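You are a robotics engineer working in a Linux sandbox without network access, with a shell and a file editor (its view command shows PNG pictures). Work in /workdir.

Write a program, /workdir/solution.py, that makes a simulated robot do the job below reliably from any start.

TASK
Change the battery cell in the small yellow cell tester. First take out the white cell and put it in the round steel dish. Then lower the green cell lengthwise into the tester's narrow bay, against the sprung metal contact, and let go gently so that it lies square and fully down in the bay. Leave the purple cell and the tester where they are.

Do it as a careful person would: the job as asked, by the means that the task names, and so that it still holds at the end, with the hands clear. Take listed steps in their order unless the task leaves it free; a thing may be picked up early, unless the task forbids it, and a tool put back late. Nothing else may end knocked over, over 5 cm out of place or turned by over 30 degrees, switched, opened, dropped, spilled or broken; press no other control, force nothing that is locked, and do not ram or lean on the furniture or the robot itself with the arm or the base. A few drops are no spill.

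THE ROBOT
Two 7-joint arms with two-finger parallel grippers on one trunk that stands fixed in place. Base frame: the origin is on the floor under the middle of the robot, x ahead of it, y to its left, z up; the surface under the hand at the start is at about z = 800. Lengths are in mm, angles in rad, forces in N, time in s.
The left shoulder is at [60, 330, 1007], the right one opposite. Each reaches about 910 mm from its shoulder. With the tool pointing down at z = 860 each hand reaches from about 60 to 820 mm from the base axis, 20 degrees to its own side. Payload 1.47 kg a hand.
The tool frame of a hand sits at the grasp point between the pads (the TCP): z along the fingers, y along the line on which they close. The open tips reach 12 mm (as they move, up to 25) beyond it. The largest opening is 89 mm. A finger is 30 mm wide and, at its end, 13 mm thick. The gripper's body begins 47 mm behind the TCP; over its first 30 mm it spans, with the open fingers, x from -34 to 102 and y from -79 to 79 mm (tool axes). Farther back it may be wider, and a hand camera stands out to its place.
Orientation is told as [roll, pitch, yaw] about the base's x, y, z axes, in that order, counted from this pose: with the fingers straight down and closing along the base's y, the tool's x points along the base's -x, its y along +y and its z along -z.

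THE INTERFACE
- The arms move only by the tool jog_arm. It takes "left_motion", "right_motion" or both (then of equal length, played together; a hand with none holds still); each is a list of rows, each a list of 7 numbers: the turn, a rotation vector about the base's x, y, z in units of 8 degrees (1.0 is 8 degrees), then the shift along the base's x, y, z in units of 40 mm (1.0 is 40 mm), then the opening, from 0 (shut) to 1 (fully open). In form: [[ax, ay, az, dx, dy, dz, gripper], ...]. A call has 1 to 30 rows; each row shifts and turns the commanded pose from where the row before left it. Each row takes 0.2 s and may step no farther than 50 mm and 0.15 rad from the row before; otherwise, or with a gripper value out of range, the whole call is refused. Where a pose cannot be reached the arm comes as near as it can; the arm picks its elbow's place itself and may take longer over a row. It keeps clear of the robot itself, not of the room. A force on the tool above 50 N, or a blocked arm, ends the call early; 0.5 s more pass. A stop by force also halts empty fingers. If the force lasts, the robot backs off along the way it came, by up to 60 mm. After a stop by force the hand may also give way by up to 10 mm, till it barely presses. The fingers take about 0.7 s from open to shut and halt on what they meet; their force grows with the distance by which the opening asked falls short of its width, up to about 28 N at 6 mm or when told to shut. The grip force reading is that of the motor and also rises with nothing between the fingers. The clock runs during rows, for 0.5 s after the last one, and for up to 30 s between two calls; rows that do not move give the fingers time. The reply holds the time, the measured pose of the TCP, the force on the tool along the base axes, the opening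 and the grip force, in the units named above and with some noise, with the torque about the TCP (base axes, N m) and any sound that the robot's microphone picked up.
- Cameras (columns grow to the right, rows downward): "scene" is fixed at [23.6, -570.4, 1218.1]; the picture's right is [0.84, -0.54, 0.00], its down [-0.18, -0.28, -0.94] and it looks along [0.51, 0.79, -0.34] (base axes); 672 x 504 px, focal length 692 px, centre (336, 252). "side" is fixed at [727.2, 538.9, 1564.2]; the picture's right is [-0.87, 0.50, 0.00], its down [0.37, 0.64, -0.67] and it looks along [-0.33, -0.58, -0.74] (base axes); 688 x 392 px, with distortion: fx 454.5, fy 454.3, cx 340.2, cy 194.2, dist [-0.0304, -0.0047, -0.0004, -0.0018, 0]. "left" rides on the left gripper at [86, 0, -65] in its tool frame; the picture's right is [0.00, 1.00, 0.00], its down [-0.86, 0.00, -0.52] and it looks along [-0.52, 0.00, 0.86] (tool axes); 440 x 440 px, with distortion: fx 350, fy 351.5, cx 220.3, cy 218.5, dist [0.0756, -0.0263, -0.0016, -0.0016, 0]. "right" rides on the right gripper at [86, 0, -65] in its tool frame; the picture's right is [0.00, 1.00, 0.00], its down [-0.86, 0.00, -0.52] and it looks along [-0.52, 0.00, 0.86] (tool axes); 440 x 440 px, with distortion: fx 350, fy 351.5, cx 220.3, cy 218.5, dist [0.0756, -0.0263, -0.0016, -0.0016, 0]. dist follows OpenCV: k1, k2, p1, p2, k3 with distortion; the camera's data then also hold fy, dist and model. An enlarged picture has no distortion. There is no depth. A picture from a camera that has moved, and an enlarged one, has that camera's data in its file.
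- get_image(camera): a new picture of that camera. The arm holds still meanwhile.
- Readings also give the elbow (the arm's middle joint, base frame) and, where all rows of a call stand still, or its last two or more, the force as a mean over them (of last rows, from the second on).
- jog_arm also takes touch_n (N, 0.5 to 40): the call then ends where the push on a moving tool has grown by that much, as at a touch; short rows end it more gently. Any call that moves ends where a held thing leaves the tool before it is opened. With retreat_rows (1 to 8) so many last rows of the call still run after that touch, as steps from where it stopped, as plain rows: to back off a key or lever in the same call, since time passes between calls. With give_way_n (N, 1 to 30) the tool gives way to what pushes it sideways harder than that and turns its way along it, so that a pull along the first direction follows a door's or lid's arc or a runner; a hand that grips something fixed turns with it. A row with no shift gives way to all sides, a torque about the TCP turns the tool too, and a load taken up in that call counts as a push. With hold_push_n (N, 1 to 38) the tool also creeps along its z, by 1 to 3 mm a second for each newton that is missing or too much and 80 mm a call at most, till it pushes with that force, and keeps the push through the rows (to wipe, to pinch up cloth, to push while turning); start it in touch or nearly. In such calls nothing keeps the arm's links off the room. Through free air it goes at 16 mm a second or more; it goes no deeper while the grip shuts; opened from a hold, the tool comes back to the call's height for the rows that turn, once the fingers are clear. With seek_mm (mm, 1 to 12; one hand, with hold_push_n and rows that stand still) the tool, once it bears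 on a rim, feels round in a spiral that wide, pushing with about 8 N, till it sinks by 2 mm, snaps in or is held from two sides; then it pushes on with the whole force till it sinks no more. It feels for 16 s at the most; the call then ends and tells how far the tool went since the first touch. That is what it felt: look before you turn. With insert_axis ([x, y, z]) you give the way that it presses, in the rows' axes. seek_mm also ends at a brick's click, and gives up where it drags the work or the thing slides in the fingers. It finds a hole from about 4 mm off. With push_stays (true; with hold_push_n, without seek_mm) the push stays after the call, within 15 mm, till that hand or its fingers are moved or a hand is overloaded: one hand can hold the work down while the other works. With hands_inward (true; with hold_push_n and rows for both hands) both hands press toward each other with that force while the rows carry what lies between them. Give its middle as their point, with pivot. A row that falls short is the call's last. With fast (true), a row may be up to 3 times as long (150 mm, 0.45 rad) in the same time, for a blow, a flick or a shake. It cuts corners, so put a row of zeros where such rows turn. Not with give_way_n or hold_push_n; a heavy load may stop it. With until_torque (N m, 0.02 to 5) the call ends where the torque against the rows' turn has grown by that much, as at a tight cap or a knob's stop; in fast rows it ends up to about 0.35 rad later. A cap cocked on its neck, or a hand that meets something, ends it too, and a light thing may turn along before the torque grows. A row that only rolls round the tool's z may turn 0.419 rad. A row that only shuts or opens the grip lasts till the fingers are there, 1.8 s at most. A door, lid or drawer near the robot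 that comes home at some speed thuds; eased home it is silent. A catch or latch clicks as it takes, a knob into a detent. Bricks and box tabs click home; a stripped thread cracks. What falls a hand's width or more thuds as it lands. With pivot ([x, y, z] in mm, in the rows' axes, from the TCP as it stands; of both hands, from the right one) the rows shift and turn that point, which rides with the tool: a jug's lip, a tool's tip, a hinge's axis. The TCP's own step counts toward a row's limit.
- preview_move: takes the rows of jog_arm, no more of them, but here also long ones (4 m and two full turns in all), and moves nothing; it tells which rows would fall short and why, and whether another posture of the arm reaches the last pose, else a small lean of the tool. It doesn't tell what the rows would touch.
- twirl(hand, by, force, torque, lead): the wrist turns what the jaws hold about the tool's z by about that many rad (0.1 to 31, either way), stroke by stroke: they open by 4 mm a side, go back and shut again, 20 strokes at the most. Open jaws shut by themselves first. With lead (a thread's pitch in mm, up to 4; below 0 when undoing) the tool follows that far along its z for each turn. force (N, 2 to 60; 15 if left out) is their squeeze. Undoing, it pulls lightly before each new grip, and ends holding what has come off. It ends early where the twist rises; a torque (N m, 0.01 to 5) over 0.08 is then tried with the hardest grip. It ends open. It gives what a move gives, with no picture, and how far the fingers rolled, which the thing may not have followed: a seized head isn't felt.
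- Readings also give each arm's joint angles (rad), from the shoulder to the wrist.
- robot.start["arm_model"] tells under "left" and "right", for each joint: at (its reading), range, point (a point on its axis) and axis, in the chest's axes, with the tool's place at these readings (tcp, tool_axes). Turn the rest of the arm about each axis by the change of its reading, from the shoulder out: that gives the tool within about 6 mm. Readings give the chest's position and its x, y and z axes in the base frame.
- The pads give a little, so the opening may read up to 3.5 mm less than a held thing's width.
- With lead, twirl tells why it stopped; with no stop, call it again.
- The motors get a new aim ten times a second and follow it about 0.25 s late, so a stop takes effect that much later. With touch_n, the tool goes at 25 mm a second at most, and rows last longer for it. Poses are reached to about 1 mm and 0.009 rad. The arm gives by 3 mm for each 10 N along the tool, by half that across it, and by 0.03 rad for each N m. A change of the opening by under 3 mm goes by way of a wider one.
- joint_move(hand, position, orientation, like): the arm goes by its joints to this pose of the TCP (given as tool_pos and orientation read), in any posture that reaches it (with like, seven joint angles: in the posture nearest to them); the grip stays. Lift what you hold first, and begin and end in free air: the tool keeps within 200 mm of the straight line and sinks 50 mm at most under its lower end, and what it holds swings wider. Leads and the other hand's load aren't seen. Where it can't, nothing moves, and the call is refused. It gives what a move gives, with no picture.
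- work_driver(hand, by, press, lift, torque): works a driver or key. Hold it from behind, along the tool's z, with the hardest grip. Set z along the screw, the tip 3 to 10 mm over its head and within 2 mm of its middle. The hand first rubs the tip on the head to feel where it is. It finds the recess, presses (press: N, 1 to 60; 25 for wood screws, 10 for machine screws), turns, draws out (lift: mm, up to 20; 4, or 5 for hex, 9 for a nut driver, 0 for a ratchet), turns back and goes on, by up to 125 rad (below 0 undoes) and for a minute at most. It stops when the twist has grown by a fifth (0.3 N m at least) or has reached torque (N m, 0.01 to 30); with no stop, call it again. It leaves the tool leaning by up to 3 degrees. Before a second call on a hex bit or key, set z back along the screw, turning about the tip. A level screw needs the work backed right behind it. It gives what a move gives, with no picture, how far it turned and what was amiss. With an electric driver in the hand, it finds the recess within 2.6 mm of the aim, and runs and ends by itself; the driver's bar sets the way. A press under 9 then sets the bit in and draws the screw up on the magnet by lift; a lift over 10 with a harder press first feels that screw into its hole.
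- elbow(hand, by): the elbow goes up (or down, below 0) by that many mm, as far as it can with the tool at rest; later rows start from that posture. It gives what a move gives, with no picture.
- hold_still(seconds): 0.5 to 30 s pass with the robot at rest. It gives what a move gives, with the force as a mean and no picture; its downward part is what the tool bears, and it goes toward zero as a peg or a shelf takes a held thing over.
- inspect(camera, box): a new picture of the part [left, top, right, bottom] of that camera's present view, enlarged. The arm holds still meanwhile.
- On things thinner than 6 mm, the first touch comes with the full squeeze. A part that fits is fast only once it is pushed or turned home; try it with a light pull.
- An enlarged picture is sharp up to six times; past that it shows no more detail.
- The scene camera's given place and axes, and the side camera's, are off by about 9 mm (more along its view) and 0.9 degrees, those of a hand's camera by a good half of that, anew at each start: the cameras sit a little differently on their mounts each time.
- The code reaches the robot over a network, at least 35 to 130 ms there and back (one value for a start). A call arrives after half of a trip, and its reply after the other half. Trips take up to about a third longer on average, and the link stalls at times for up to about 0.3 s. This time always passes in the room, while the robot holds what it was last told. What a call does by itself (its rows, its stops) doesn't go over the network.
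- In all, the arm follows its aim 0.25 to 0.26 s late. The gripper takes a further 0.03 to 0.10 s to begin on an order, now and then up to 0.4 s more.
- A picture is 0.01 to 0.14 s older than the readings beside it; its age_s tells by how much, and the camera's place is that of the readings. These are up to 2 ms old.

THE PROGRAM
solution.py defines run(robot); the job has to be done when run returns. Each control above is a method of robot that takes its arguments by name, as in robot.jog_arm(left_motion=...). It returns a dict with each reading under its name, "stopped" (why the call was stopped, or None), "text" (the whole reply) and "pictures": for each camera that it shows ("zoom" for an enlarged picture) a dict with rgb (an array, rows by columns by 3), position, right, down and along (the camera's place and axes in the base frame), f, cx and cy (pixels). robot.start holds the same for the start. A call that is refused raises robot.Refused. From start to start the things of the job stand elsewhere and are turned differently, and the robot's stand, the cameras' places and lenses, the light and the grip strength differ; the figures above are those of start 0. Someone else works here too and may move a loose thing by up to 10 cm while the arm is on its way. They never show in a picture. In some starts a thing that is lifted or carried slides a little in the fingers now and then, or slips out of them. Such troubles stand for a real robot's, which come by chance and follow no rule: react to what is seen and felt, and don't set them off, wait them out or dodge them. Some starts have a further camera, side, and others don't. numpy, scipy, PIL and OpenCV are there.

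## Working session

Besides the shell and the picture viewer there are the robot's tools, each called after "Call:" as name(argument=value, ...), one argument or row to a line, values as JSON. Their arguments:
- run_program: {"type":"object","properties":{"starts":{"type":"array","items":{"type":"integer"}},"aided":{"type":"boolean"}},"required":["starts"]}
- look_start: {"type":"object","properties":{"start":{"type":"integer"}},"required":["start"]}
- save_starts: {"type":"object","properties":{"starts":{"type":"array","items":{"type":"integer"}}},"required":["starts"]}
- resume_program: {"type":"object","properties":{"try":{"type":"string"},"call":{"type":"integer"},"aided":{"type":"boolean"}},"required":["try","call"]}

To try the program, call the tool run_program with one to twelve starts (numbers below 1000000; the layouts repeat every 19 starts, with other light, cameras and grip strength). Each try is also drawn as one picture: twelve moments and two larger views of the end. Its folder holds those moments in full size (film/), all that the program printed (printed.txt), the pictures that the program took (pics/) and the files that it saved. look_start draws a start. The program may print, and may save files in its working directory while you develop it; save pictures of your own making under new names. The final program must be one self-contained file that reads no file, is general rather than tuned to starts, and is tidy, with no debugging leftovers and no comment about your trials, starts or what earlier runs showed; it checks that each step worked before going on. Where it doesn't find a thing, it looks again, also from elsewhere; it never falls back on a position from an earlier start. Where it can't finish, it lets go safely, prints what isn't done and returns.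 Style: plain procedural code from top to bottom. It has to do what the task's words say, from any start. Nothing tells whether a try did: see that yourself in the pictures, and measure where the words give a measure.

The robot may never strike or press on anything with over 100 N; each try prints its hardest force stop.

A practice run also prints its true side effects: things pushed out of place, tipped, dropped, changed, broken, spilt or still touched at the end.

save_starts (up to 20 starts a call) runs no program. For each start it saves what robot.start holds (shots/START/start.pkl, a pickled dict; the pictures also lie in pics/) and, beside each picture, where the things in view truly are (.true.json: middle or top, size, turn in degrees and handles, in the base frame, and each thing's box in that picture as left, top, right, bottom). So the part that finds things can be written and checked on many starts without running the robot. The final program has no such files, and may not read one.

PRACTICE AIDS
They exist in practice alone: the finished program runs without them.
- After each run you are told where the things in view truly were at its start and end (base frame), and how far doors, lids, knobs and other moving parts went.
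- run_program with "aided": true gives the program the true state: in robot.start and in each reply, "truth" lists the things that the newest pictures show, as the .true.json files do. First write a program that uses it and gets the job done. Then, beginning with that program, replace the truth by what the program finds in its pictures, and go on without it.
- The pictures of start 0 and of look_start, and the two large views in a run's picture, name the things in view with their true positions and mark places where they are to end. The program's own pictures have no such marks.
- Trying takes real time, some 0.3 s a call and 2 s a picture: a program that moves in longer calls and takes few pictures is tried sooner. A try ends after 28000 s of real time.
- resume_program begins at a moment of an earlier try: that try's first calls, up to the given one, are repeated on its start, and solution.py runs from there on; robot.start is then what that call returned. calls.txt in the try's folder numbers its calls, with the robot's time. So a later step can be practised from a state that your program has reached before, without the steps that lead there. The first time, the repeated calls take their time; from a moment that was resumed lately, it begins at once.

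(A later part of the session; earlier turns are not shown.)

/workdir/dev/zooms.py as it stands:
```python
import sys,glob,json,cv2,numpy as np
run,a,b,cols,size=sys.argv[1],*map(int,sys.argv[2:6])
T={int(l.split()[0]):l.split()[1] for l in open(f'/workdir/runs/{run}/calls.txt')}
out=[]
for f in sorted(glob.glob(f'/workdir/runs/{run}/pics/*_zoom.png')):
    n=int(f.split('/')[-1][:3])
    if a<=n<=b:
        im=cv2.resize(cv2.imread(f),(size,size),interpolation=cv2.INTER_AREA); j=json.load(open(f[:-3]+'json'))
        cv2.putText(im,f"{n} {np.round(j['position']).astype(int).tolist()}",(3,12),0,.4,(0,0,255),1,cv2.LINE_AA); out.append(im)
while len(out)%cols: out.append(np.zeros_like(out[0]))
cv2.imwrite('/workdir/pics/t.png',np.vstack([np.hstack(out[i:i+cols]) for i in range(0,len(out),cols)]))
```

View /workdir/pics/t130.png

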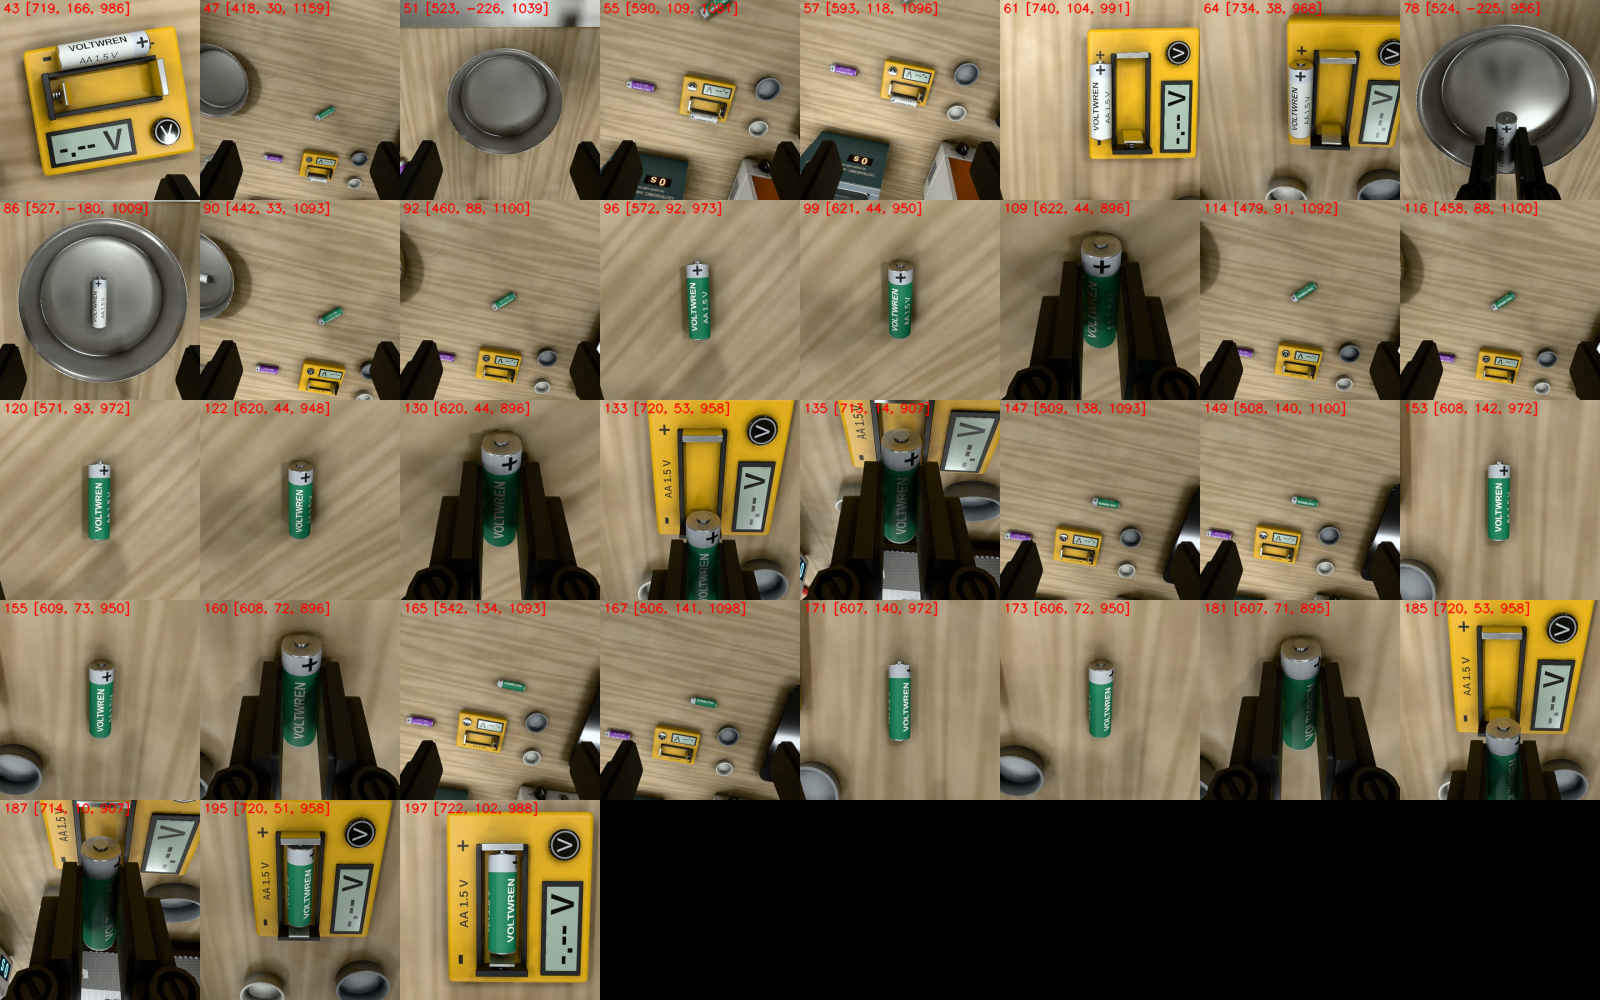

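View /workdir/pics/t131.png

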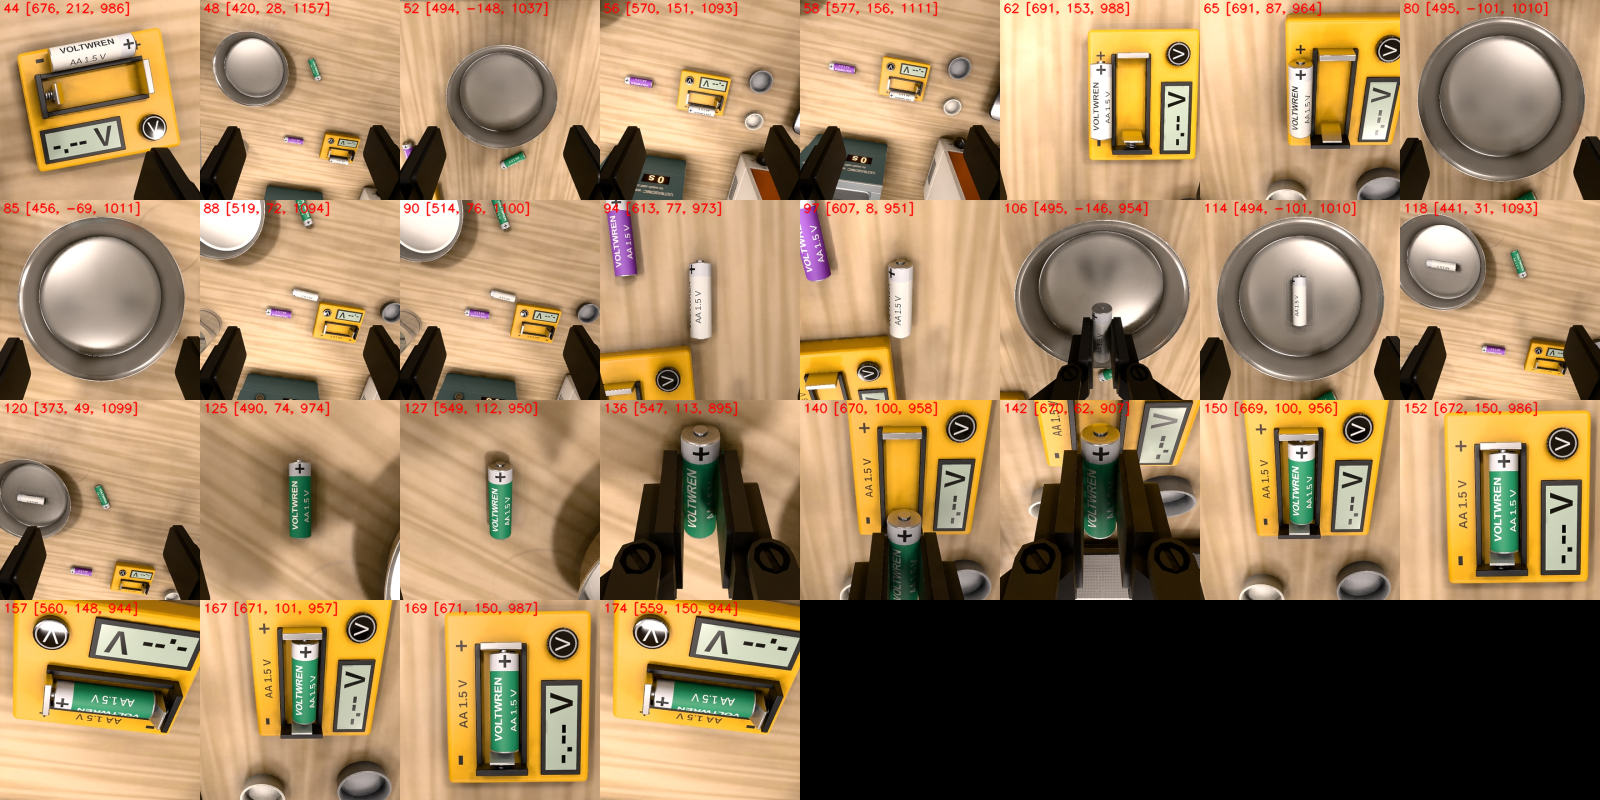

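View /workdir/pics/t128.png

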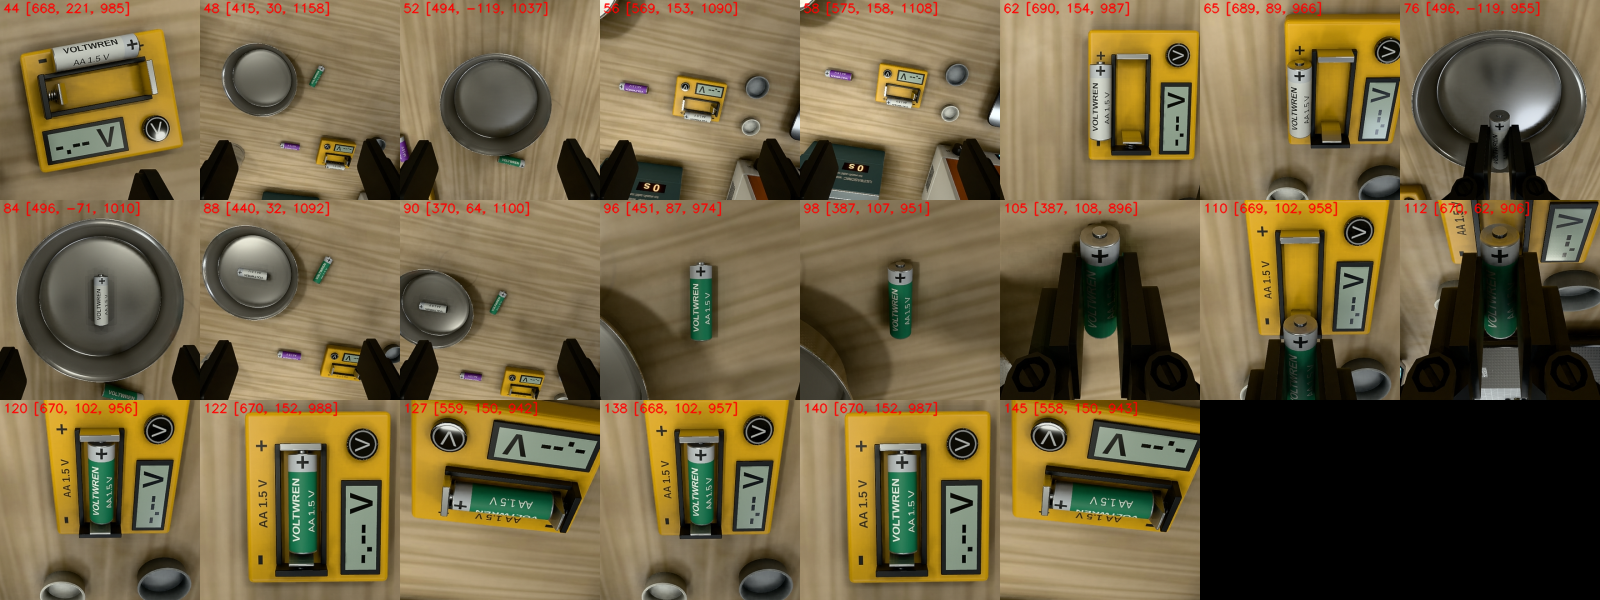

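```bash
cd /workdir && sed -n 85,135p runs/031_start130/calls.txt | tr '\n' ';'; echo; ls runs/031_start130/pics | grep zoom.png | tr '\n' ' '; python - <<'E'
import cv2,numpy as np
ims=[cv2.resize(cv2.imread(f'/workdir/runs/031_start130/pics/{n:03d}_zoom.png'),(400,400)) for n in (130,135,181,187)]
cv2.imwrite('/workdir/pics/t.png',np.hstack(ims))
E
```

```text
85 172.7 s jog_arm;86 172.8 s inspect;87 175.0 s jog_arm;88 177.2 s jog_arm;89 182.4 s jog_arm;90 182.5 s inspect;91 184.4 s jog_arm;92 184.4 s inspect;93 189.7 s jog_arm;94 195.6 s jog_arm;95 195.7 s inspect;96 198.1 s jog_arm;97 198.2 s inspect;98 199.6 s jog_arm;99 202.5 s jog_arm;100 204.3 s jog_arm;101 205.1 s jog_arm;102 205.9 s jog_arm;103 207.5 s jog_arm;104 207.6 s inspect;105 211.6 s jog_arm;106 213.0 s jog_arm;107 213.1 s inspect;108 214.9 s jog_arm;109 215.0 s inspect;110 217.6 s jog_arm;111 218.8 s jog_arm;112 222.5 s jog_arm;113 225.7 s jog_arm;114 227.1 s jog_arm;115 228.7 s jog_arm;116 230.5 s jog_arm;117 233.1 s jog_arm;118 237.1 s jog_arm;119 237.2 s inspect;120 238.5 s jog_arm;121 238.6 s inspect;122 242.7 s jog_arm;123 248.6 s jog_arm;124 248.7 s inspect;125 251.1 s jog_arm;126 251.2 s inspect;127 252.5 s jog_arm;128 255.5 s jog_arm;129 257.3 s jog_arm;130 258.9 s jog_arm;131 259.1 s inspect;132 261.5 s jog_arm;133 263.7 s jog_arm;134 267.7 s jog_arm;135 267.8 s inspect;
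005_zoom.png 008_zoom.png 011_zoom.png 014_zoom.png 016_zoom.png 022_zoom.png 027_zoom.png 032_zoom.png 038_zoom.png 043_zoom.png 047_zoom.png 051_zoom.png 055_zoom.png 057_zoom.png 061_zoom.png 064_zoom.png 078_zoom.png 086_zoom.png 090_zoom.png 092_zoom.png 096_zoom.png 099_zoom.png 109_zoom.png 114_zoom.png 116_zoom.png 120_zoom.png 122_zoom.png 130_zoom.png 133_zoom.png 135_zoom.png 147_zoom.png 149_zoom.png 153_zoom.png 155_zoom.png 160_zoom.png 165_zoom.png 167_zoom.png 171_zoom.png 173_zoom.png 181_zoom.png 185_zoom.png 187_zoom.png 195_zoom.png 197_zoom.png 201_zoom.png 
```

View /workdir/pics/t.png

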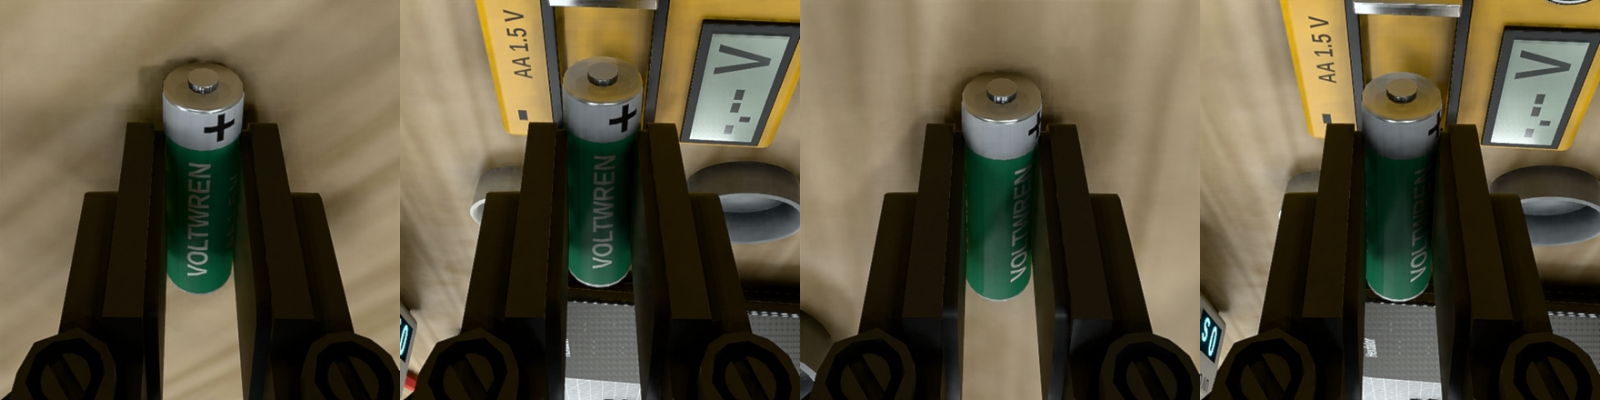

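Call:
run_program(
  starts=[134,135,136,137,138,139,140,141,142],
)

```text
start 134: the program ran to its end; ended at 214 s after 104 calls; force stops 0; side effects: none; picture: runs/032_start134/film.png
truly, at the start (base frame, mm): white battery cell middle [739.0, 221.0, 823.0], turned -90.0 degrees; dish top [507.0, -52.0, 814.0], turned -111.0 degrees; green battery cell middle [627.0, 165.0, 807.0], turned 17.0 degrees; tester bay top [719.0, 221.0, 816.0], turned -90.0 degrees; steel parts dish middle [507.0, -52.0, 821.0], turned -111.0 degrees; kitchen scale tare button middle [564.0, 435.0, 819.0], slid to -0.0 (shut 0.0, open 2.0); grey resin ball cup middle [670.0, 320.0, 806.0], turned -90.0 degrees; cell tester key middle [688.0, 192.0, 818.0], slid to -0.0 (shut 0.0, open 2.0); sprung contact middle [719.0, 245.0, 824.0], slid to -0.0 (shut 0.0, open 5.0); cell tester middle [710.0, 220.0, 814.0], turned -90.0 degrees; lab beaker middle [760.0, -45.0, 847.0], turned -90.0 degrees; purple battery cell middle [709.0, 100.0, 807.0], turned -90.0 degrees
truly, at the end (base frame, mm): white battery cell middle [508.0, -53.0, 821.0], turned -90.0 degrees; dish top [507.0, -52.0, 814.0], turned -111.0 degrees; green battery cell middle [719.0, 220.0, 823.0], turned -90.0 degrees; tester bay top [719.0, 222.0, 816.0], turned -90.0 degrees; steel parts dish middle [507.0, -52.0, 821.0], turned -111.0 degrees; purple battery cell middle [709.0, 100.0, 807.0], turned -90.0 degrees; cell tester key middle [688.0, 192.0, 818.0], slid to -0.0 (shut 0.0, open 2.0); lab beaker middle [760.0, -45.0, 847.0], turned -90.0 degrees; cell tester middle [710.0, 220.0, 814.0], turned -90.0 degrees; sprung contact middle [719.0, 248.0, 824.0], slid to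 2.4 (shut 0.0, open 5.0); grey resin ball cup middle [670.0, 320.0, 806.0], turned -90.0 degrees; ultrasonic bath start key middle [868.0, 90.0, 867.0], slid to -0.0 (shut 0.0, open 2.0)
truly, parts that move: kitchen scale tare button slides from 0 (shut) to 2 (open) mm: -0 at the start, -0 to -0 on the way, -0 at the end; cell tester key slides from 0 (shut) to 2 (open) mm: -0 at the start, -0 to -0 on the way, -0 at the end; sprung contact slides from 0 (shut) to 5 (open) mm: -0 at the start, -0 to 2.5 on the way, 2.4 at the end; ultrasonic bath start key slides from 0 (shut) to 2 (open) mm: -0 at the start, -0 to -0 on the way, -0 at the end; curing time dial turns from 0 (shut) to 180 (open) degrees: 0 at the start, 0 to 0 on the way, 0 at the end; curing box start key slides from 0 (shut) to 2 (open) mm: -0 at the start, -0 to -0 on the way, -0 at the end; curing box lid turns from 0 (shut) to 100 (open) degrees: -0 at the start, -0 to -0 on the way, -0 at the end; ultrasonic bath lid turns from 0 (shut) to 105 (open) degrees: 105 at the start, 105 to 105 on the way, 105 at the end
Done: the white cell is in the dish and the green cell is seated in the bay.

start 135: the program ran to its end; ended at 260 s after 127 calls; force stops 0; side effects: none; picture: runs/032_start135/film.png
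truly, at the start (base frame, mm): white battery cell middle [739.0, 221.0, 823.0], turned -90.0 degrees; dish top [408.0, 56.0, 814.0], turned -56.0 degrees; green battery cell middle [627.0, 162.0, 807.0], turned 16.0 degrees; tester bay top [719.0, 221.0, 816.0], turned -90.0 degrees; steel parts dish middle [408.0, 56.0, 821.0], turned -56.0 degrees; kitchen scale tare button middle [564.0, 435.0, 819.0], slid to -0.0 (shut 0.0, open 2.0); grey resin ball cup middle [670.0, 320.0, 806.0], turned -90.0 degrees; lab beaker middle [760.0, -45.0, 847.0], turned -90.0 degrees; purple battery cell middle [709.0, 100.0, 807.0], turned -90.0 degrees
truly, at the end (base frame, mm): white battery cell middle [411.0, 56.0, 821.0], turned -90.0 degrees; dish top [408.0, 56.0, 814.0], turned -56.0 degrees; green battery cell middle [719.0, 220.0, 823.0], turned -90.0 degrees; tester bay top [720.0, 221.0, 816.0], turned -90.0 degrees; steel parts dish middle [408.0, 56.0, 821.0], turned -56.0 degrees; purple battery cell middle [709.0, 100.0, 807.0], turned -90.0 degrees; cell tester key middle [689.0, 192.0, 818.0], slid to -0.0 (shut 0.0, open 2.0); lab beaker middle [760.0, -45.0, 847.0], turned -90.0 degrees; cell tester middle [711.0, 220.0, 814.0], turned -90.0 degrees; sprung contact middle [720.0, 248.0, 824.0], slid to 2.4 (shut 0.0, open 5.0); grey resin ball cup middle [670.0, 320.0, 806.0], turned -90.0 degrees; ultrasonic bath start key middle [868.0, 90.0, 867.0], slid to -0.0 (shut 0.0, open 2.0)
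truly, parts that move: kitchen scale tare button slides from 0 (shut) to 2 (open) mm: -0 at the start, -0 to -0 on the way, -0 at the end; cell tester key slides from 0 (shut) to 2 (open) mm: -0 at the start, -0 to -0 on the way, -0 at the end; sprung contact slides from 0 (shut) to 5 (open) mm: -0 at the start, -0 to 2.5 on the way, 2.4 at the end; ultrasonic bath start key slides from 0 (shut) to 2 (open) mm: -0 at the start, -0 to -0 on the way, -0 at the end; curing time dial turns from 0 (shut) to 180 (open) degrees: 0 at the start, 0 to 0 on the way, 0 at the end; curing box start key slides from 0 (shut) to 2 (open) mm: -0 at the start, -0 to -0 on the way, -0 at the end; curing box lid turns from 0 (shut) to 100 (open) degrees: -0 at the start, -0 to -0 on the way, -0 at the end; ultrasonic bath lid turns from 0 (shut) to 105 (open) degrees: 105 at the start, 105 to 105 on the way, 105 at the end
Done: the white cell is in the dish and the green cell is seated in the bay.

start 136: the program ran to its end; ended at 205 s after 98 calls; force stops 0; side effects: none; picture: runs/032_start136/film.png
truly, at the start (base frame, mm): white battery cell middle [689.0, 171.0, 823.0], turned -90.0 degrees; dish top [482.0, -91.0, 814.0], turned -160.0 degrees; green battery cell middle [478.0, 102.0, 807.0], turned -37.0 degrees; tester bay top [669.0, 171.0, 816.0], turned -90.0 degrees; steel parts dish middle [482.0, -91.0, 821.0], turned -160.0 degrees; kitchen scale tare button middle [514.0, 385.0, 819.0], slid to -0.0 (shut 0.0, open 2.0); lab beaker middle [710.0, -95.0, 847.0], turned -90.0 degrees; purple battery cell middle [659.0, 50.0, 807.0], turned -90.0 degrees; grey resin ball cup middle [620.0, 270.0, 806.0], turned -90.0 degrees; kitchen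 scale middle [600.0, 440.0, 809.0], turned -90.0 degrees; cell tester key middle [638.0, 142.0, 818.0], slid to -0.0 (shut 0.0, open 2.0); sprung contact middle [669.0, 195.0, 824.0], slid to -0.0 (shut 0.0, open 5.0); cell tester middle [660.0, 170.0, 814.0], turned -90.0 degrees; white resin ball cup middle [700.0, 280.0, 806.0], turned -90.0 degrees
truly, at the end (base frame, mm): white battery cell middle [481.0, -91.0, 821.0], turned -90.0 degrees; dish top [482.0, -91.0, 814.0], turned -160.0 degrees; green battery cell middle [669.0, 169.0, 823.0], turned -90.0 degrees; tester bay top [669.0, 171.0, 816.0], turned -90.0 degrees; steel parts dish middle [482.0, -91.0, 821.0], turned -160.0 degrees; cell tester key middle [638.0, 141.0, 818.0], slid to -0.0 (shut 0.0, open 2.0); purple battery cell middle [659.0, 50.0, 807.0], turned -90.0 degrees; cell tester middle [660.0, 169.0, 814.0], turned -90.0 degrees; sprung contact middle [669.0, 197.0, 824.0], slid to 2.3 (shut 0.0, open 5.0); lab beaker middle [710.0, -95.0, 847.0], turned -90.0 degrees; grey resin ball cup middle [620.0, 270.0, 806.0], turned -90.0 degrees; ultrasonic bath start key middle [818.0, 40.0, 867.0], slid to -0.0 (shut 0.0, open 2.0); white resin ball cup middle [700.0, 280.0, 806.0], turned -90.0 degrees; kitchen scale tare button middle [514.0, 385.0, 819.0], slid to -0.0 (shut 0.0, open 2.0)
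truly, parts that move: kitchen scale tare button slides from 0 (shut) to 2 (open) mm: -0 at the start, -0 to -0 on the way, -0 at the end; cell tester key slides from 0 (shut) to 2 (open) mm: -0 at the start, -0 to -0 on the way, -0 at the end; sprung contact slides from 0 (shut) to 5 (open) mm: -0 at the start, -0 to 2.5 on the way, 2.3 at the end; ultrasonic bath start key slides from 0 (shut) to 2 (open) mm: -0 at the start, -0 to -0 on the way, -0 at the end; curing time dial turns from 0 (shut) to 180 (open) degrees: 0 at the start, 0 to 0 on the way, 0 at the end; curing box start key slides from 0 (shut) to 2 (open) mm: -0 at the start, -0 to -0 on the way, -0 at the end
Done: the white cell is in the dish and the green cell is seated in the bay.

start 137: the program ran to its end; ended at 220 s after 108 calls; force stops 0; side effects: none; picture: runs/032_start137/film.png
truly, at the start (base frame, mm): white battery cell middle [689.0, 171.0, 823.0], turned -90.0 degrees; dish top [455.0, -116.0, 814.0], turned -100.0 degrees; green battery cell middle [565.0, 81.0, 807.0], turned 142.0 degrees; tester bay top [669.0, 171.0, 816.0], turned -90.0 degrees; steel parts dish middle [455.0, -116.0, 821.0], turned -100.0 degrees; kitchen scale tare button middle [514.0, 385.0, 819.0], slid to -0.0 (shut 0.0, open 2.0); lab beaker middle [710.0, -95.0, 847.0], turned -90.0 degrees; purple battery cell middle [659.0, 50.0, 807.0], turned -90.0 degrees; grey resin ball cup middle [620.0, 270.0, 806.0], turned -90.0 degrees; cell tester key middle [638.0, 142.0, 818.0], slid to -0.0 (shut 0.0, open 2.0); kitchen scale middle [600.0, 440.0, 809.0], turned -90.0 degrees; sprung contact middle [669.0, 195.0, 824.0], slid to -0.0 (shut 0.0, open 5.0)
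truly, at the end (base frame, mm): white battery cell middle [453.0, -117.0, 821.0], turned -90.0 degrees; dish top [455.0, -116.0, 814.0], turned -100.0 degrees; green battery cell middle [670.0, 170.0, 823.0], turned -90.0 degrees; tester bay top [669.0, 171.0, 816.0], turned -90.0 degrees; steel parts dish middle [455.0, -116.0, 821.0], turned -100.0 degrees; cell tester key middle [638.0, 142.0, 818.0], slid to -0.0 (shut 0.0, open 2.0); purple battery cell middle [659.0, 50.0, 807.0], turned -90.0 degrees; cell tester middle [660.0, 170.0, 814.0], turned -90.0 degrees; sprung contact middle [669.0, 197.0, 824.0], slid to 2.4 (shut 0.0, open 5.0); lab beaker middle [710.0, -95.0, 847.0], turned -90.0 degrees; grey resin ball cup middle [620.0, 270.0, 806.0], turned -90.0 degrees; ultrasonic bath start key middle [818.0, 40.0, 867.0], slid to -0.0 (shut 0.0, open 2.0); white resin ball cup middle [700.0, 280.0, 806.0], turned -90.0 degrees; kitchen scale tare button middle [514.0, 385.0, 819.0], slid to -0.0 (shut 0.0, open 2.0)
truly, parts that move: kitchen scale tare button slides from 0 (shut) to 2 (open) mm: -0 at the start, -0 to -0 on the way, -0 at the end; cell tester key slides from 0 (shut) to 2 (open) mm: -0 at the start, -0 to -0 on the way, -0 at the end; sprung contact slides from 0 (shut) to 5 (open) mm: -0 at the start, -0 to 2.5 on the way, 2.4 at the end; ultrasonic bath start key slides from 0 (shut) to 2 (open) mm: -0 at the start, -0 to -0 on the way, -0 at the end; curing time dial turns from 0 (shut) to 180 (open) degrees: 0 at the start, 0 to 0 on the way, 0 at the end; curing box start key slides from 0 (shut) to 2 (open) mm: -0 at the start, -0 to -0 on the way, -0 at the end
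Done: the white cell is in the dish and the green cell is seated in the bay.

start 138: the program ran to its end; ended at 213 s after 108 calls; force stops 0; side effects: none; picture: runs/032_start138/film.png
truly, at the start (base frame, mm): white battery cell middle [689.0, 171.0, 823.0], turned -90.0 degrees; dish top [338.0, -69.0, 814.0], turned 84.0 degrees; green battery cell middle [552.0, 133.0, 807.0], turned -72.0 degrees; tester bay top [669.0, 171.0, 816.0], turned -90.0 degrees; steel parts dish middle [338.0, -69.0, 821.0], turned 84.0 degrees; kitchen scale tare button middle [514.0, 385.0, 819.0], slid to -0.0 (shut 0.0, open 2.0); grey resin ball cup middle [620.0, 270.0, 806.0], turned -90.0 degrees; purple battery cell middle [659.0, 50.0, 807.0], turned -90.0 degrees; cell tester key middle [638.0, 142.0, 818.0], slid to -0.0 (shut 0.0, open 2.0); lab beaker middle [710.0, -95.0, 847.0], turned -90.0 degrees; sprung contact middle [669.0, 195.0, 824.0], slid to -0.0 (shut 0.0, open 5.0); kitchen scale middle [600.0, 440.0, 809.0], turned -90.0 degrees; cell tester middle [660.0, 170.0, 814.0], turned -90.0 degrees; white resin ball cup middle [700.0, 280.0, 806.0], turned -90.0 degrees
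truly, at the end (base frame, mm): white battery cell middle [336.0, -68.0, 821.0], turned -90.0 degrees; dish top [338.0, -69.0, 814.0], turned 84.0 degrees; green battery cell middle [670.0, 169.0, 823.0], turned -90.0 degrees; tester bay top [669.0, 171.0, 816.0], turned -90.0 degrees; cell tester key middle [638.0, 141.0, 818.0], slid to -0.0 (shut 0.0, open 2.0); purple battery cell middle [659.0, 50.0, 807.0], turned -90.0 degrees; steel parts dish middle [338.0, -69.0, 821.0], turned 84.0 degrees; cell tester middle [660.0, 169.0, 814.0], turned -90.0 degrees; sprung contact middle [669.0, 197.0, 824.0], slid to 2.4 (shut 0.0, open 5.0); lab beaker middle [710.0, -95.0, 847.0], turned -90.0 degrees; grey resin ball cup middle [620.0, 270.0, 806.0], turned -90.0 degrees; ultrasonic bath start key middle [818.0, 40.0, 867.0], slid to -0.0 (shut 0.0, open 2.0); white resin ball cup middle [700.0, 280.0, 806.0], turned -90.0 degrees; kitchen scale tare button middle [514.0, 385.0, 819.0], slid to -0.0 (shut 0.0, open 2.0)
truly, parts that move: kitchen scale tare button slides from 0 (shut) to 2 (open) mm: -0 at the start, -0 to -0 on the way, -0 at the end; cell tester key slides from 0 (shut) to 2 (open) mm: -0 at the start, -0 to -0 on the way, -0 at the end; sprung contact slides from 0 (shut) to 5 (open) mm: -0 at the start, -0 to 2.5 on the way, 2.4 at the end; ultrasonic bath start key slides from 0 (shut) to 2 (open) mm: -0 at the start, -0 to -0 on the way, -0 at the end; curing time dial turns from 0 (shut) to 180 (open) degrees: 0 at the start, 0 to 0 on the way, 0 at the end; curing box start key slides from 0 (shut) to 2 (open) mm: -0 at the start, -0 to -0 on the way, -0 at the end; curing box lid turns from 0 (shut) to 100 (open) degrees: -0 at the start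, -0 to -0 on the way, -0 at the end; ultrasonic bath lid turns from 0 (shut) to 105 (open) degrees: 105 at the start, 105 to 105 on the way, 105 at the end
Done: the white cell is in the dish and the green cell is seated in the bay.

start 139: the program ran to its end; ended at 177 s after 83 calls; force stops 0; side effects: none; picture: runs/032_start139/film.png
truly, at the start (base frame, mm): white battery cell middle [739.0, 221.0, 823.0], turned -90.0 degrees; dish top [528.0, -62.0, 814.0], turned -26.0 degrees; green battery cell middle [629.0, 185.0, 807.0], turned -170.0 degrees; tester bay top [719.0, 221.0, 816.0], turned -90.0 degrees; steel parts dish middle [528.0, -62.0, 821.0], turned -26.0 degrees; kitchen scale tare button middle [564.0, 435.0, 819.0], slid to -0.0 (shut 0.0, open 2.0); grey resin ball cup middle [670.0, 320.0, 806.0], turned -90.0 degrees; lab beaker middle [760.0, -45.0, 847.0], turned -90.0 degrees; purple battery cell middle [709.0, 100.0, 807.0], turned -90.0 degrees; cell tester key middle [688.0, 192.0, 818.0], slid to -0.0 (shut 0.0, open 2.0)
truly, at the end (base frame, mm): white battery cell middle [525.0, -81.0, 821.0], turned -91.0 degrees; dish top [528.0, -62.0, 814.0], turned -26.0 degrees; green battery cell middle [629.0, 185.0, 807.0], turned -170.0 degrees; tester bay top [719.0, 221.0, 816.0], turned -90.0 degrees; steel parts dish middle [528.0, -62.0, 821.0], turned -26.0 degrees; purple battery cell middle [709.0, 100.0, 807.0], turned -90.0 degrees; cell tester key middle [688.0, 192.0, 818.0], slid to -0.0 (shut 0.0, open 2.0); lab beaker middle [760.0, -45.0, 847.0], turned -90.0 degrees; cell tester middle [710.0, 220.0, 814.0], turned -90.0 degrees; sprung contact middle [719.0, 245.0, 824.0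], slid to -0.0 (shut 0.0, open 5.0); grey resin ball cup middle [670.0, 320.0, 806.0], turned -90.0 degrees; ultrasonic bath start key middle [868.0, 90.0, 867.0], slid to -0.0 (shut 0.0, open 2.0)
truly, parts that move: kitchen scale tare button slides from 0 (shut) to 2 (open) mm: -0 at the start, -0 to -0 on the way, -0 at the end; cell tester key slides from 0 (shut) to 2 (open) mm: -0 at the start, -0 to -0 on the way, -0 at the end; sprung contact slides from 0 (shut) to 5 (open) mm: -0 at the start, -0 to -0 on the way, -0 at the end; ultrasonic bath start key slides from 0 (shut) to 2 (open) mm: -0 at the start, -0 to -0 on the way, -0 at the end; curing time dial turns from 0 (shut) to 180 (open) degrees: 0 at the start, 0 to 0 on the way, 0 at the end; curing box start key slides from 0 (shut) to 2 (open) mm: -0 at the start, -0 to -0 on the way, -0 at the end; ultrasonic bath lid turns from 0 (shut) to 105 (open) degrees: 105 at the start, 105 to 105 on the way, 105 at the end
Not done: put the white cell in the dish; seat the green cell in the tester's bay (the dish couldn't be measured).

start 140: the program ran to its end; ended at 213 s after 107 calls; force stops 0; side effects: none; picture: runs/032_start140/film.png
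truly, at the start (base frame, mm): white battery cell middle [689.0, 171.0, 823.0], turned -90.0 degrees; dish top [499.0, -102.0, 814.0], turned -44.0 degrees; green battery cell middle [569.0, 109.0, 807.0], turned -31.0 degrees; tester bay top [669.0, 171.0, 816.0], turned -90.0 degrees; steel parts dish middle [499.0, -102.0, 821.0], turned -44.0 degrees; kitchen scale tare button middle [514.0, 385.0, 819.0], slid to -0.0 (shut 0.0, open 2.0); lab beaker middle [710.0, -95.0, 847.0], turned -90.0 degrees; grey resin ball cup middle [620.0, 270.0, 806.0], turned -90.0 degrees; purple battery cell middle [659.0, 50.0, 807.0], turned -90.0 degrees; kitchen scale middle [600.0, 440.0, 809.0], turned -90.0 degrees; cell tester key middle [638.0, 142.0, 818.0], slid to -0.0 (shut 0.0, open 2.0); sprung contact middle [669.0, 195.0, 824.0], slid to -0.0 (shut 0.0, open 5.0); cell tester middle [660.0, 170.0, 814.0], turned -90.0 degrees; white resin ball cup middle [700.0, 280.0, 806.0], turned -90.0 degrees
truly, at the end (base frame, mm): white battery cell middle [501.0, -103.0, 821.0], turned -90.0 degrees; dish top [499.0, -102.0, 814.0], turned -44.0 degrees; green battery cell middle [667.0, 170.0, 823.0], turned -90.0 degrees; tester bay top [668.0, 171.0, 816.0], turned -90.0 degrees; steel parts dish middle [499.0, -102.0, 821.0], turned -44.0 degrees; cell tester key middle [637.0, 142.0, 818.0], slid to -0.0 (shut 0.0, open 2.0); purple battery cell middle [659.0, 50.0, 807.0], turned -90.0 degrees; cell tester middle [659.0, 170.0, 814.0], turned -90.0 degrees; sprung contact middle [668.0, 198.0, 824.0], slid to 2.4 (shut 0.0, open 5.0); lab beaker middle [710.0, -95.0, 847.0], turned -90.0 degrees; grey resin ball cup middle [620.0, 270.0, 806.0], turned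 -90.0 degrees; ultrasonic bath start key middle [818.0, 40.0, 867.0], slid to -0.0 (shut 0.0, open 2.0); white resin ball cup middle [700.0, 280.0, 806.0], turned -90.0 degrees; kitchen scale tare button middle [514.0, 385.0, 819.0], slid to -0.0 (shut 0.0, open 2.0)
truly, parts that move: kitchen scale tare button slides from 0 (shut) to 2 (open) mm: -0 at the start, -0 to -0 on the way, -0 at the end; cell tester key slides from 0 (shut) to 2 (open) mm: -0 at the start, -0 to -0 on the way, -0 at the end; sprung contact slides from 0 (shut) to 5 (open) mm: -0 at the start, -0 to 2.5 on the way, 2.4 at the end; ultrasonic bath start key slides from 0 (shut) to 2 (open) mm: -0 at the start, -0 to -0 on the way, -0 at the end; curing time dial turns from 0 (shut) to 180 (open) degrees: 0 at the start, 0 to 0 on the way, 0 at the end; curing box start key slides from 0 (shut) to 2 (open) mm: -0 at the start, -0 to -0 on the way, -0 at the end; curing box lid turns from 0 (shut) to 100 (open) degrees: -0 at the start, -0 to -0 on the way, -0 at the end
Done: the white cell is in the dish and the green cell is seated in the bay.

start 141: the program ran to its end; ended at 316 s after 144 calls; force stops 0; side effects: none; picture: runs/032_start141/film.png
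truly, at the start (base frame, mm): white battery cell middle [689.0, 171.0, 823.0], turned -90.0 degrees; dish top [379.0, 20.0, 814.0], turned -21.0 degrees; green battery cell middle [555.0, 79.0, 807.0], turned 8.0 degrees; tester bay top [669.0, 171.0, 816.0], turned -90.0 degrees; kitchen scale tare button middle [514.0, 385.0, 819.0], slid to -0.0 (shut 0.0, open 2.0); steel parts dish middle [379.0, 20.0, 821.0], turned -21.0 degrees; grey resin ball cup middle [620.0, 270.0, 806.0], turned -90.0 degrees; cell tester key middle [638.0, 142.0, 818.0], slid to -0.0 (shut 0.0, open 2.0); sprung contact middle [669.0, 195.0, 824.0], slid to -0.0 (shut 0.0, open 5.0); kitchen scale middle [600.0, 440.0, 809.0], turned -90.0 degrees; cell tester middle [660.0, 170.0, 814.0], turned -90.0 degrees; white resin ball cup middle [700.0, 280.0, 806.0], turned -90.0 degrees; purple battery cell middle [659.0, 50.0, 807.0], turned -90.0 degrees; lab beaker middle [710.0, -95.0, 847.0], turned -90.0 degrees; curing time dial middle [772.0, 315.0, 826.0], turned to 0.0 degrees (shut 0.0, open 180.0)
truly, at the end (base frame, mm): white battery cell middle [378.0, 22.0, 821.0], turned -90.0 degrees; dish top [379.0, 20.0, 814.0], turned -21.0 degrees; green battery cell middle [669.0, 170.0, 823.0], turned -90.0 degrees; tester bay top [669.0, 172.0, 816.0], turned -90.0 degrees; steel parts dish middle [379.0, 20.0, 821.0], turned -21.0 degrees; cell tester key middle [638.0, 142.0, 818.0], slid to -0.0 (shut 0.0, open 2.0); purple battery cell middle [659.0, 50.0, 807.0], turned -90.0 degrees; cell tester middle [660.0, 170.0, 814.0], turned -90.0 degrees; sprung contact middle [669.0, 198.0, 824.0], slid to 2.4 (shut 0.0, open 5.0); lab beaker middle [710.0, -95.0, 847.0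], turned -90.0 degrees; grey resin ball cup middle [620.0, 270.0, 806.0], turned -90.0 degrees; white resin ball cup middle [700.0, 280.0, 806.0], turned -90.0 degrees; kitchen scale tare button middle [514.0, 385.0, 819.0], slid to -0.0 (shut 0.0, open 2.0)
truly, parts that move: kitchen scale tare button slides from 0 (shut) to 2 (open) mm: -0 at the start, -0 to -0 on the way, -0 at the end; cell tester key slides from 0 (shut) to 2 (open) mm: -0 at the start, -0 to -0 on the way, -0 at the end; sprung contact slides from 0 (shut) to 5 (open) mm: -0 at the start, -0 to 2.5 on the way, 2.4 at the end; curing time dial turns from 0 (shut) to 180 (open) degrees: 0 at the start, 0 to 0 on the way, 0 at the end; ultrasonic bath start key slides from 0 (shut) to 2 (open) mm: -0 at the start, -0 to -0 on the way, -0 at the end; curing box start key slides from 0 (shut) to 2 (open) mm: -0 at the start, -0 to -0 on the way, -0 at the end; curing box lid turns from 0 (shut) to 100 (open) degrees: -0 at the start, -0 to -0 on the way, -0 at the end
Done: the white cell is in the dish and the green cell is seated in the bay.

start 142: the program ran to its end; ended at 218 s after 107 calls; force stops 0; side effects: none; picture: runs/032_start142/film.png
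truly, at the start (base frame, mm): white battery cell middle [689.0, 121.0, 823.0], turned -90.0 degrees; dish top [439.0, -63.0, 814.0], turned -162.0 degrees; green battery cell middle [581.0, 37.0, 807.0], turned 152.0 degrees; tester bay top [669.0, 121.0, 816.0], turned -90.0 degrees; steel parts dish middle [439.0, -63.0, 821.0], turned -162.0 degrees; kitchen scale tare button middle [514.0, 335.0, 819.0], slid to -0.0 (shut 0.0, open 2.0); grey resin ball cup middle [620.0, 220.0, 806.0], turned -90.0 degrees; kitchen scale middle [600.0, 390.0, 809.0], turned -90.0 degrees; cell tester key middle [638.0, 92.0, 818.0], slid to -0.0 (shut 0.0, open 2.0); sprung contact middle [669.0, 145.0, 824.0], slid to -0.0 (shut 0.0, open 5.0); cell tester middle [660.0, 120.0, 814.0], turned -90.0 degrees; white resin ball cup middle [700.0, 230.0, 806.0], turned -90.0 degrees; purple battery cell middle [659.0, 0.0, 807.0], turned -90.0 degrees; lab beaker middle [710.0, -145.0, 847.0], turned -90.0 degrees; curing time dial middle [772.0, 265.0, 826.0], turned to 0.0 degrees (shut 0.0, open 180.0); curing box start key middle [778.0, 320.0, 825.0], slid to -0.0 (shut 0.0, open 2.0)
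truly, at the end (base frame, mm): white battery cell middle [439.0, -65.0, 821.0], turned -90.0 degrees; dish top [439.0, -63.0, 814.0], turned -162.0 degrees; green battery cell middle [670.0, 120.0, 823.0], turned -90.0 degrees; tester bay top [670.0, 121.0, 816.0], turned -90.0 degrees; steel parts dish middle [439.0, -63.0, 821.0], turned -162.0 degrees; cell tester key middle [639.0, 92.0, 818.0], slid to -0.0 (shut 0.0, open 2.0); purple battery cell middle [659.0, 0.0, 807.0], turned -90.0 degrees; cell tester middle [661.0, 120.0, 814.0], turned -90.0 degrees; sprung contact middle [670.0, 147.0, 824.0], slid to 2.4 (shut 0.0, open 5.0); grey resin ball cup middle [620.0, 220.0, 806.0], turned -90.0 degrees; lab beaker middle [710.0, -145.0, 847.0], turned -90.0 degrees; kitchen scale tare button middle [514.0, 335.0, 819.0], slid to -0.0 (shut 0.0, open 2.0); white resin ball cup middle [700.0, 230.0, 806.0], turned -90.0 degrees; ultrasonic bath start key middle [818.0, -10.0, 867.0], slid to -0.0 (shut 0.0, open 2.0); curing time dial middle [772.0, 265.0, 826.0], turned to 0.0 degrees (shut 0.0, open 180.0)
truly, parts that move: kitchen scale tare button slides from 0 (shut) to 2 (open) mm: -0 at the start, -0 to -0 on the way, -0 at the end; cell tester key slides from 0 (shut) to 2 (open) mm: -0 at the start, -0 to -0 on the way, -0 at the end; sprung contact slides from 0 (shut) to 5 (open) mm: -0 at the start, -0 to 2.5 on the way, 2.4 at the end; curing time dial turns from 0 (shut) to 180 (open) degrees: 0 at the start, 0 to 0 on the way, 0 at the end; curing box start key slides from 0 (shut) to 2 (open) mm: -0 at the start, -0 to -0 on the way, -0 at the end; ultrasonic bath start key slides from 0 (shut) to 2 (open) mm: -0 at the start, -0 to -0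 on the way, -0 at the end; curing box lid turns from 0 (shut) to 100 (open) degrees: -0 at the start, -0 to -0 on the way, -0 at the end
Done: the white cell is in the dish and the green cell is seated in the bay.
```

```bash
cd /workdir && python dev/zooms.py 032_start139 0 200 6 260; cat runs/032_start139/calls.txt | sed -n 40,83p | tr '\n' ';'
```

```text
40 90.1 s jog_arm;41 94.0 s jog_arm;42 94.1 s inspect;43 96.0 s jog_arm;44 96.0 s inspect;45 100.0 s jog_arm;46 105.3 s jog_arm;47 105.4 s inspect;48 107.7 s jog_arm;49 107.8 s inspect;50 109.0 s jog_arm;51 112.0 s jog_arm;52 113.7 s jog_arm;53 115.3 s jog_arm;54 120.8 s jog_arm;55 122.0 s jog_arm;56 122.1 s inspect;57 126.1 s jog_arm;58 126.1 s inspect;59 130.2 s jog_arm;60 130.3 s inspect;61 132.1 s jog_arm;62 132.2 s inspect;63 136.1 s jog_arm;64 136.2 s inspect;65 140.3 s jog_arm;66 140.3 s inspect;67 142.2 s jog_arm;68 142.2 s inspect;69 146.2 s jog_arm;70 146.2 s inspect;71 150.3 s jog_arm;72 150.4 s inspect;73 152.2 s jog_arm;74 152.3 s inspect;75 156.3 s jog_arm;76 156.3 s inspect;77 160.4 s jog_arm;78 160.5 s inspect;79 167.3 s jog_arm;80 168.8 s jog_arm;81 170.6 s jog_arm;82 173.1 s jog_arm;83 177.1 s jog_arm;
```

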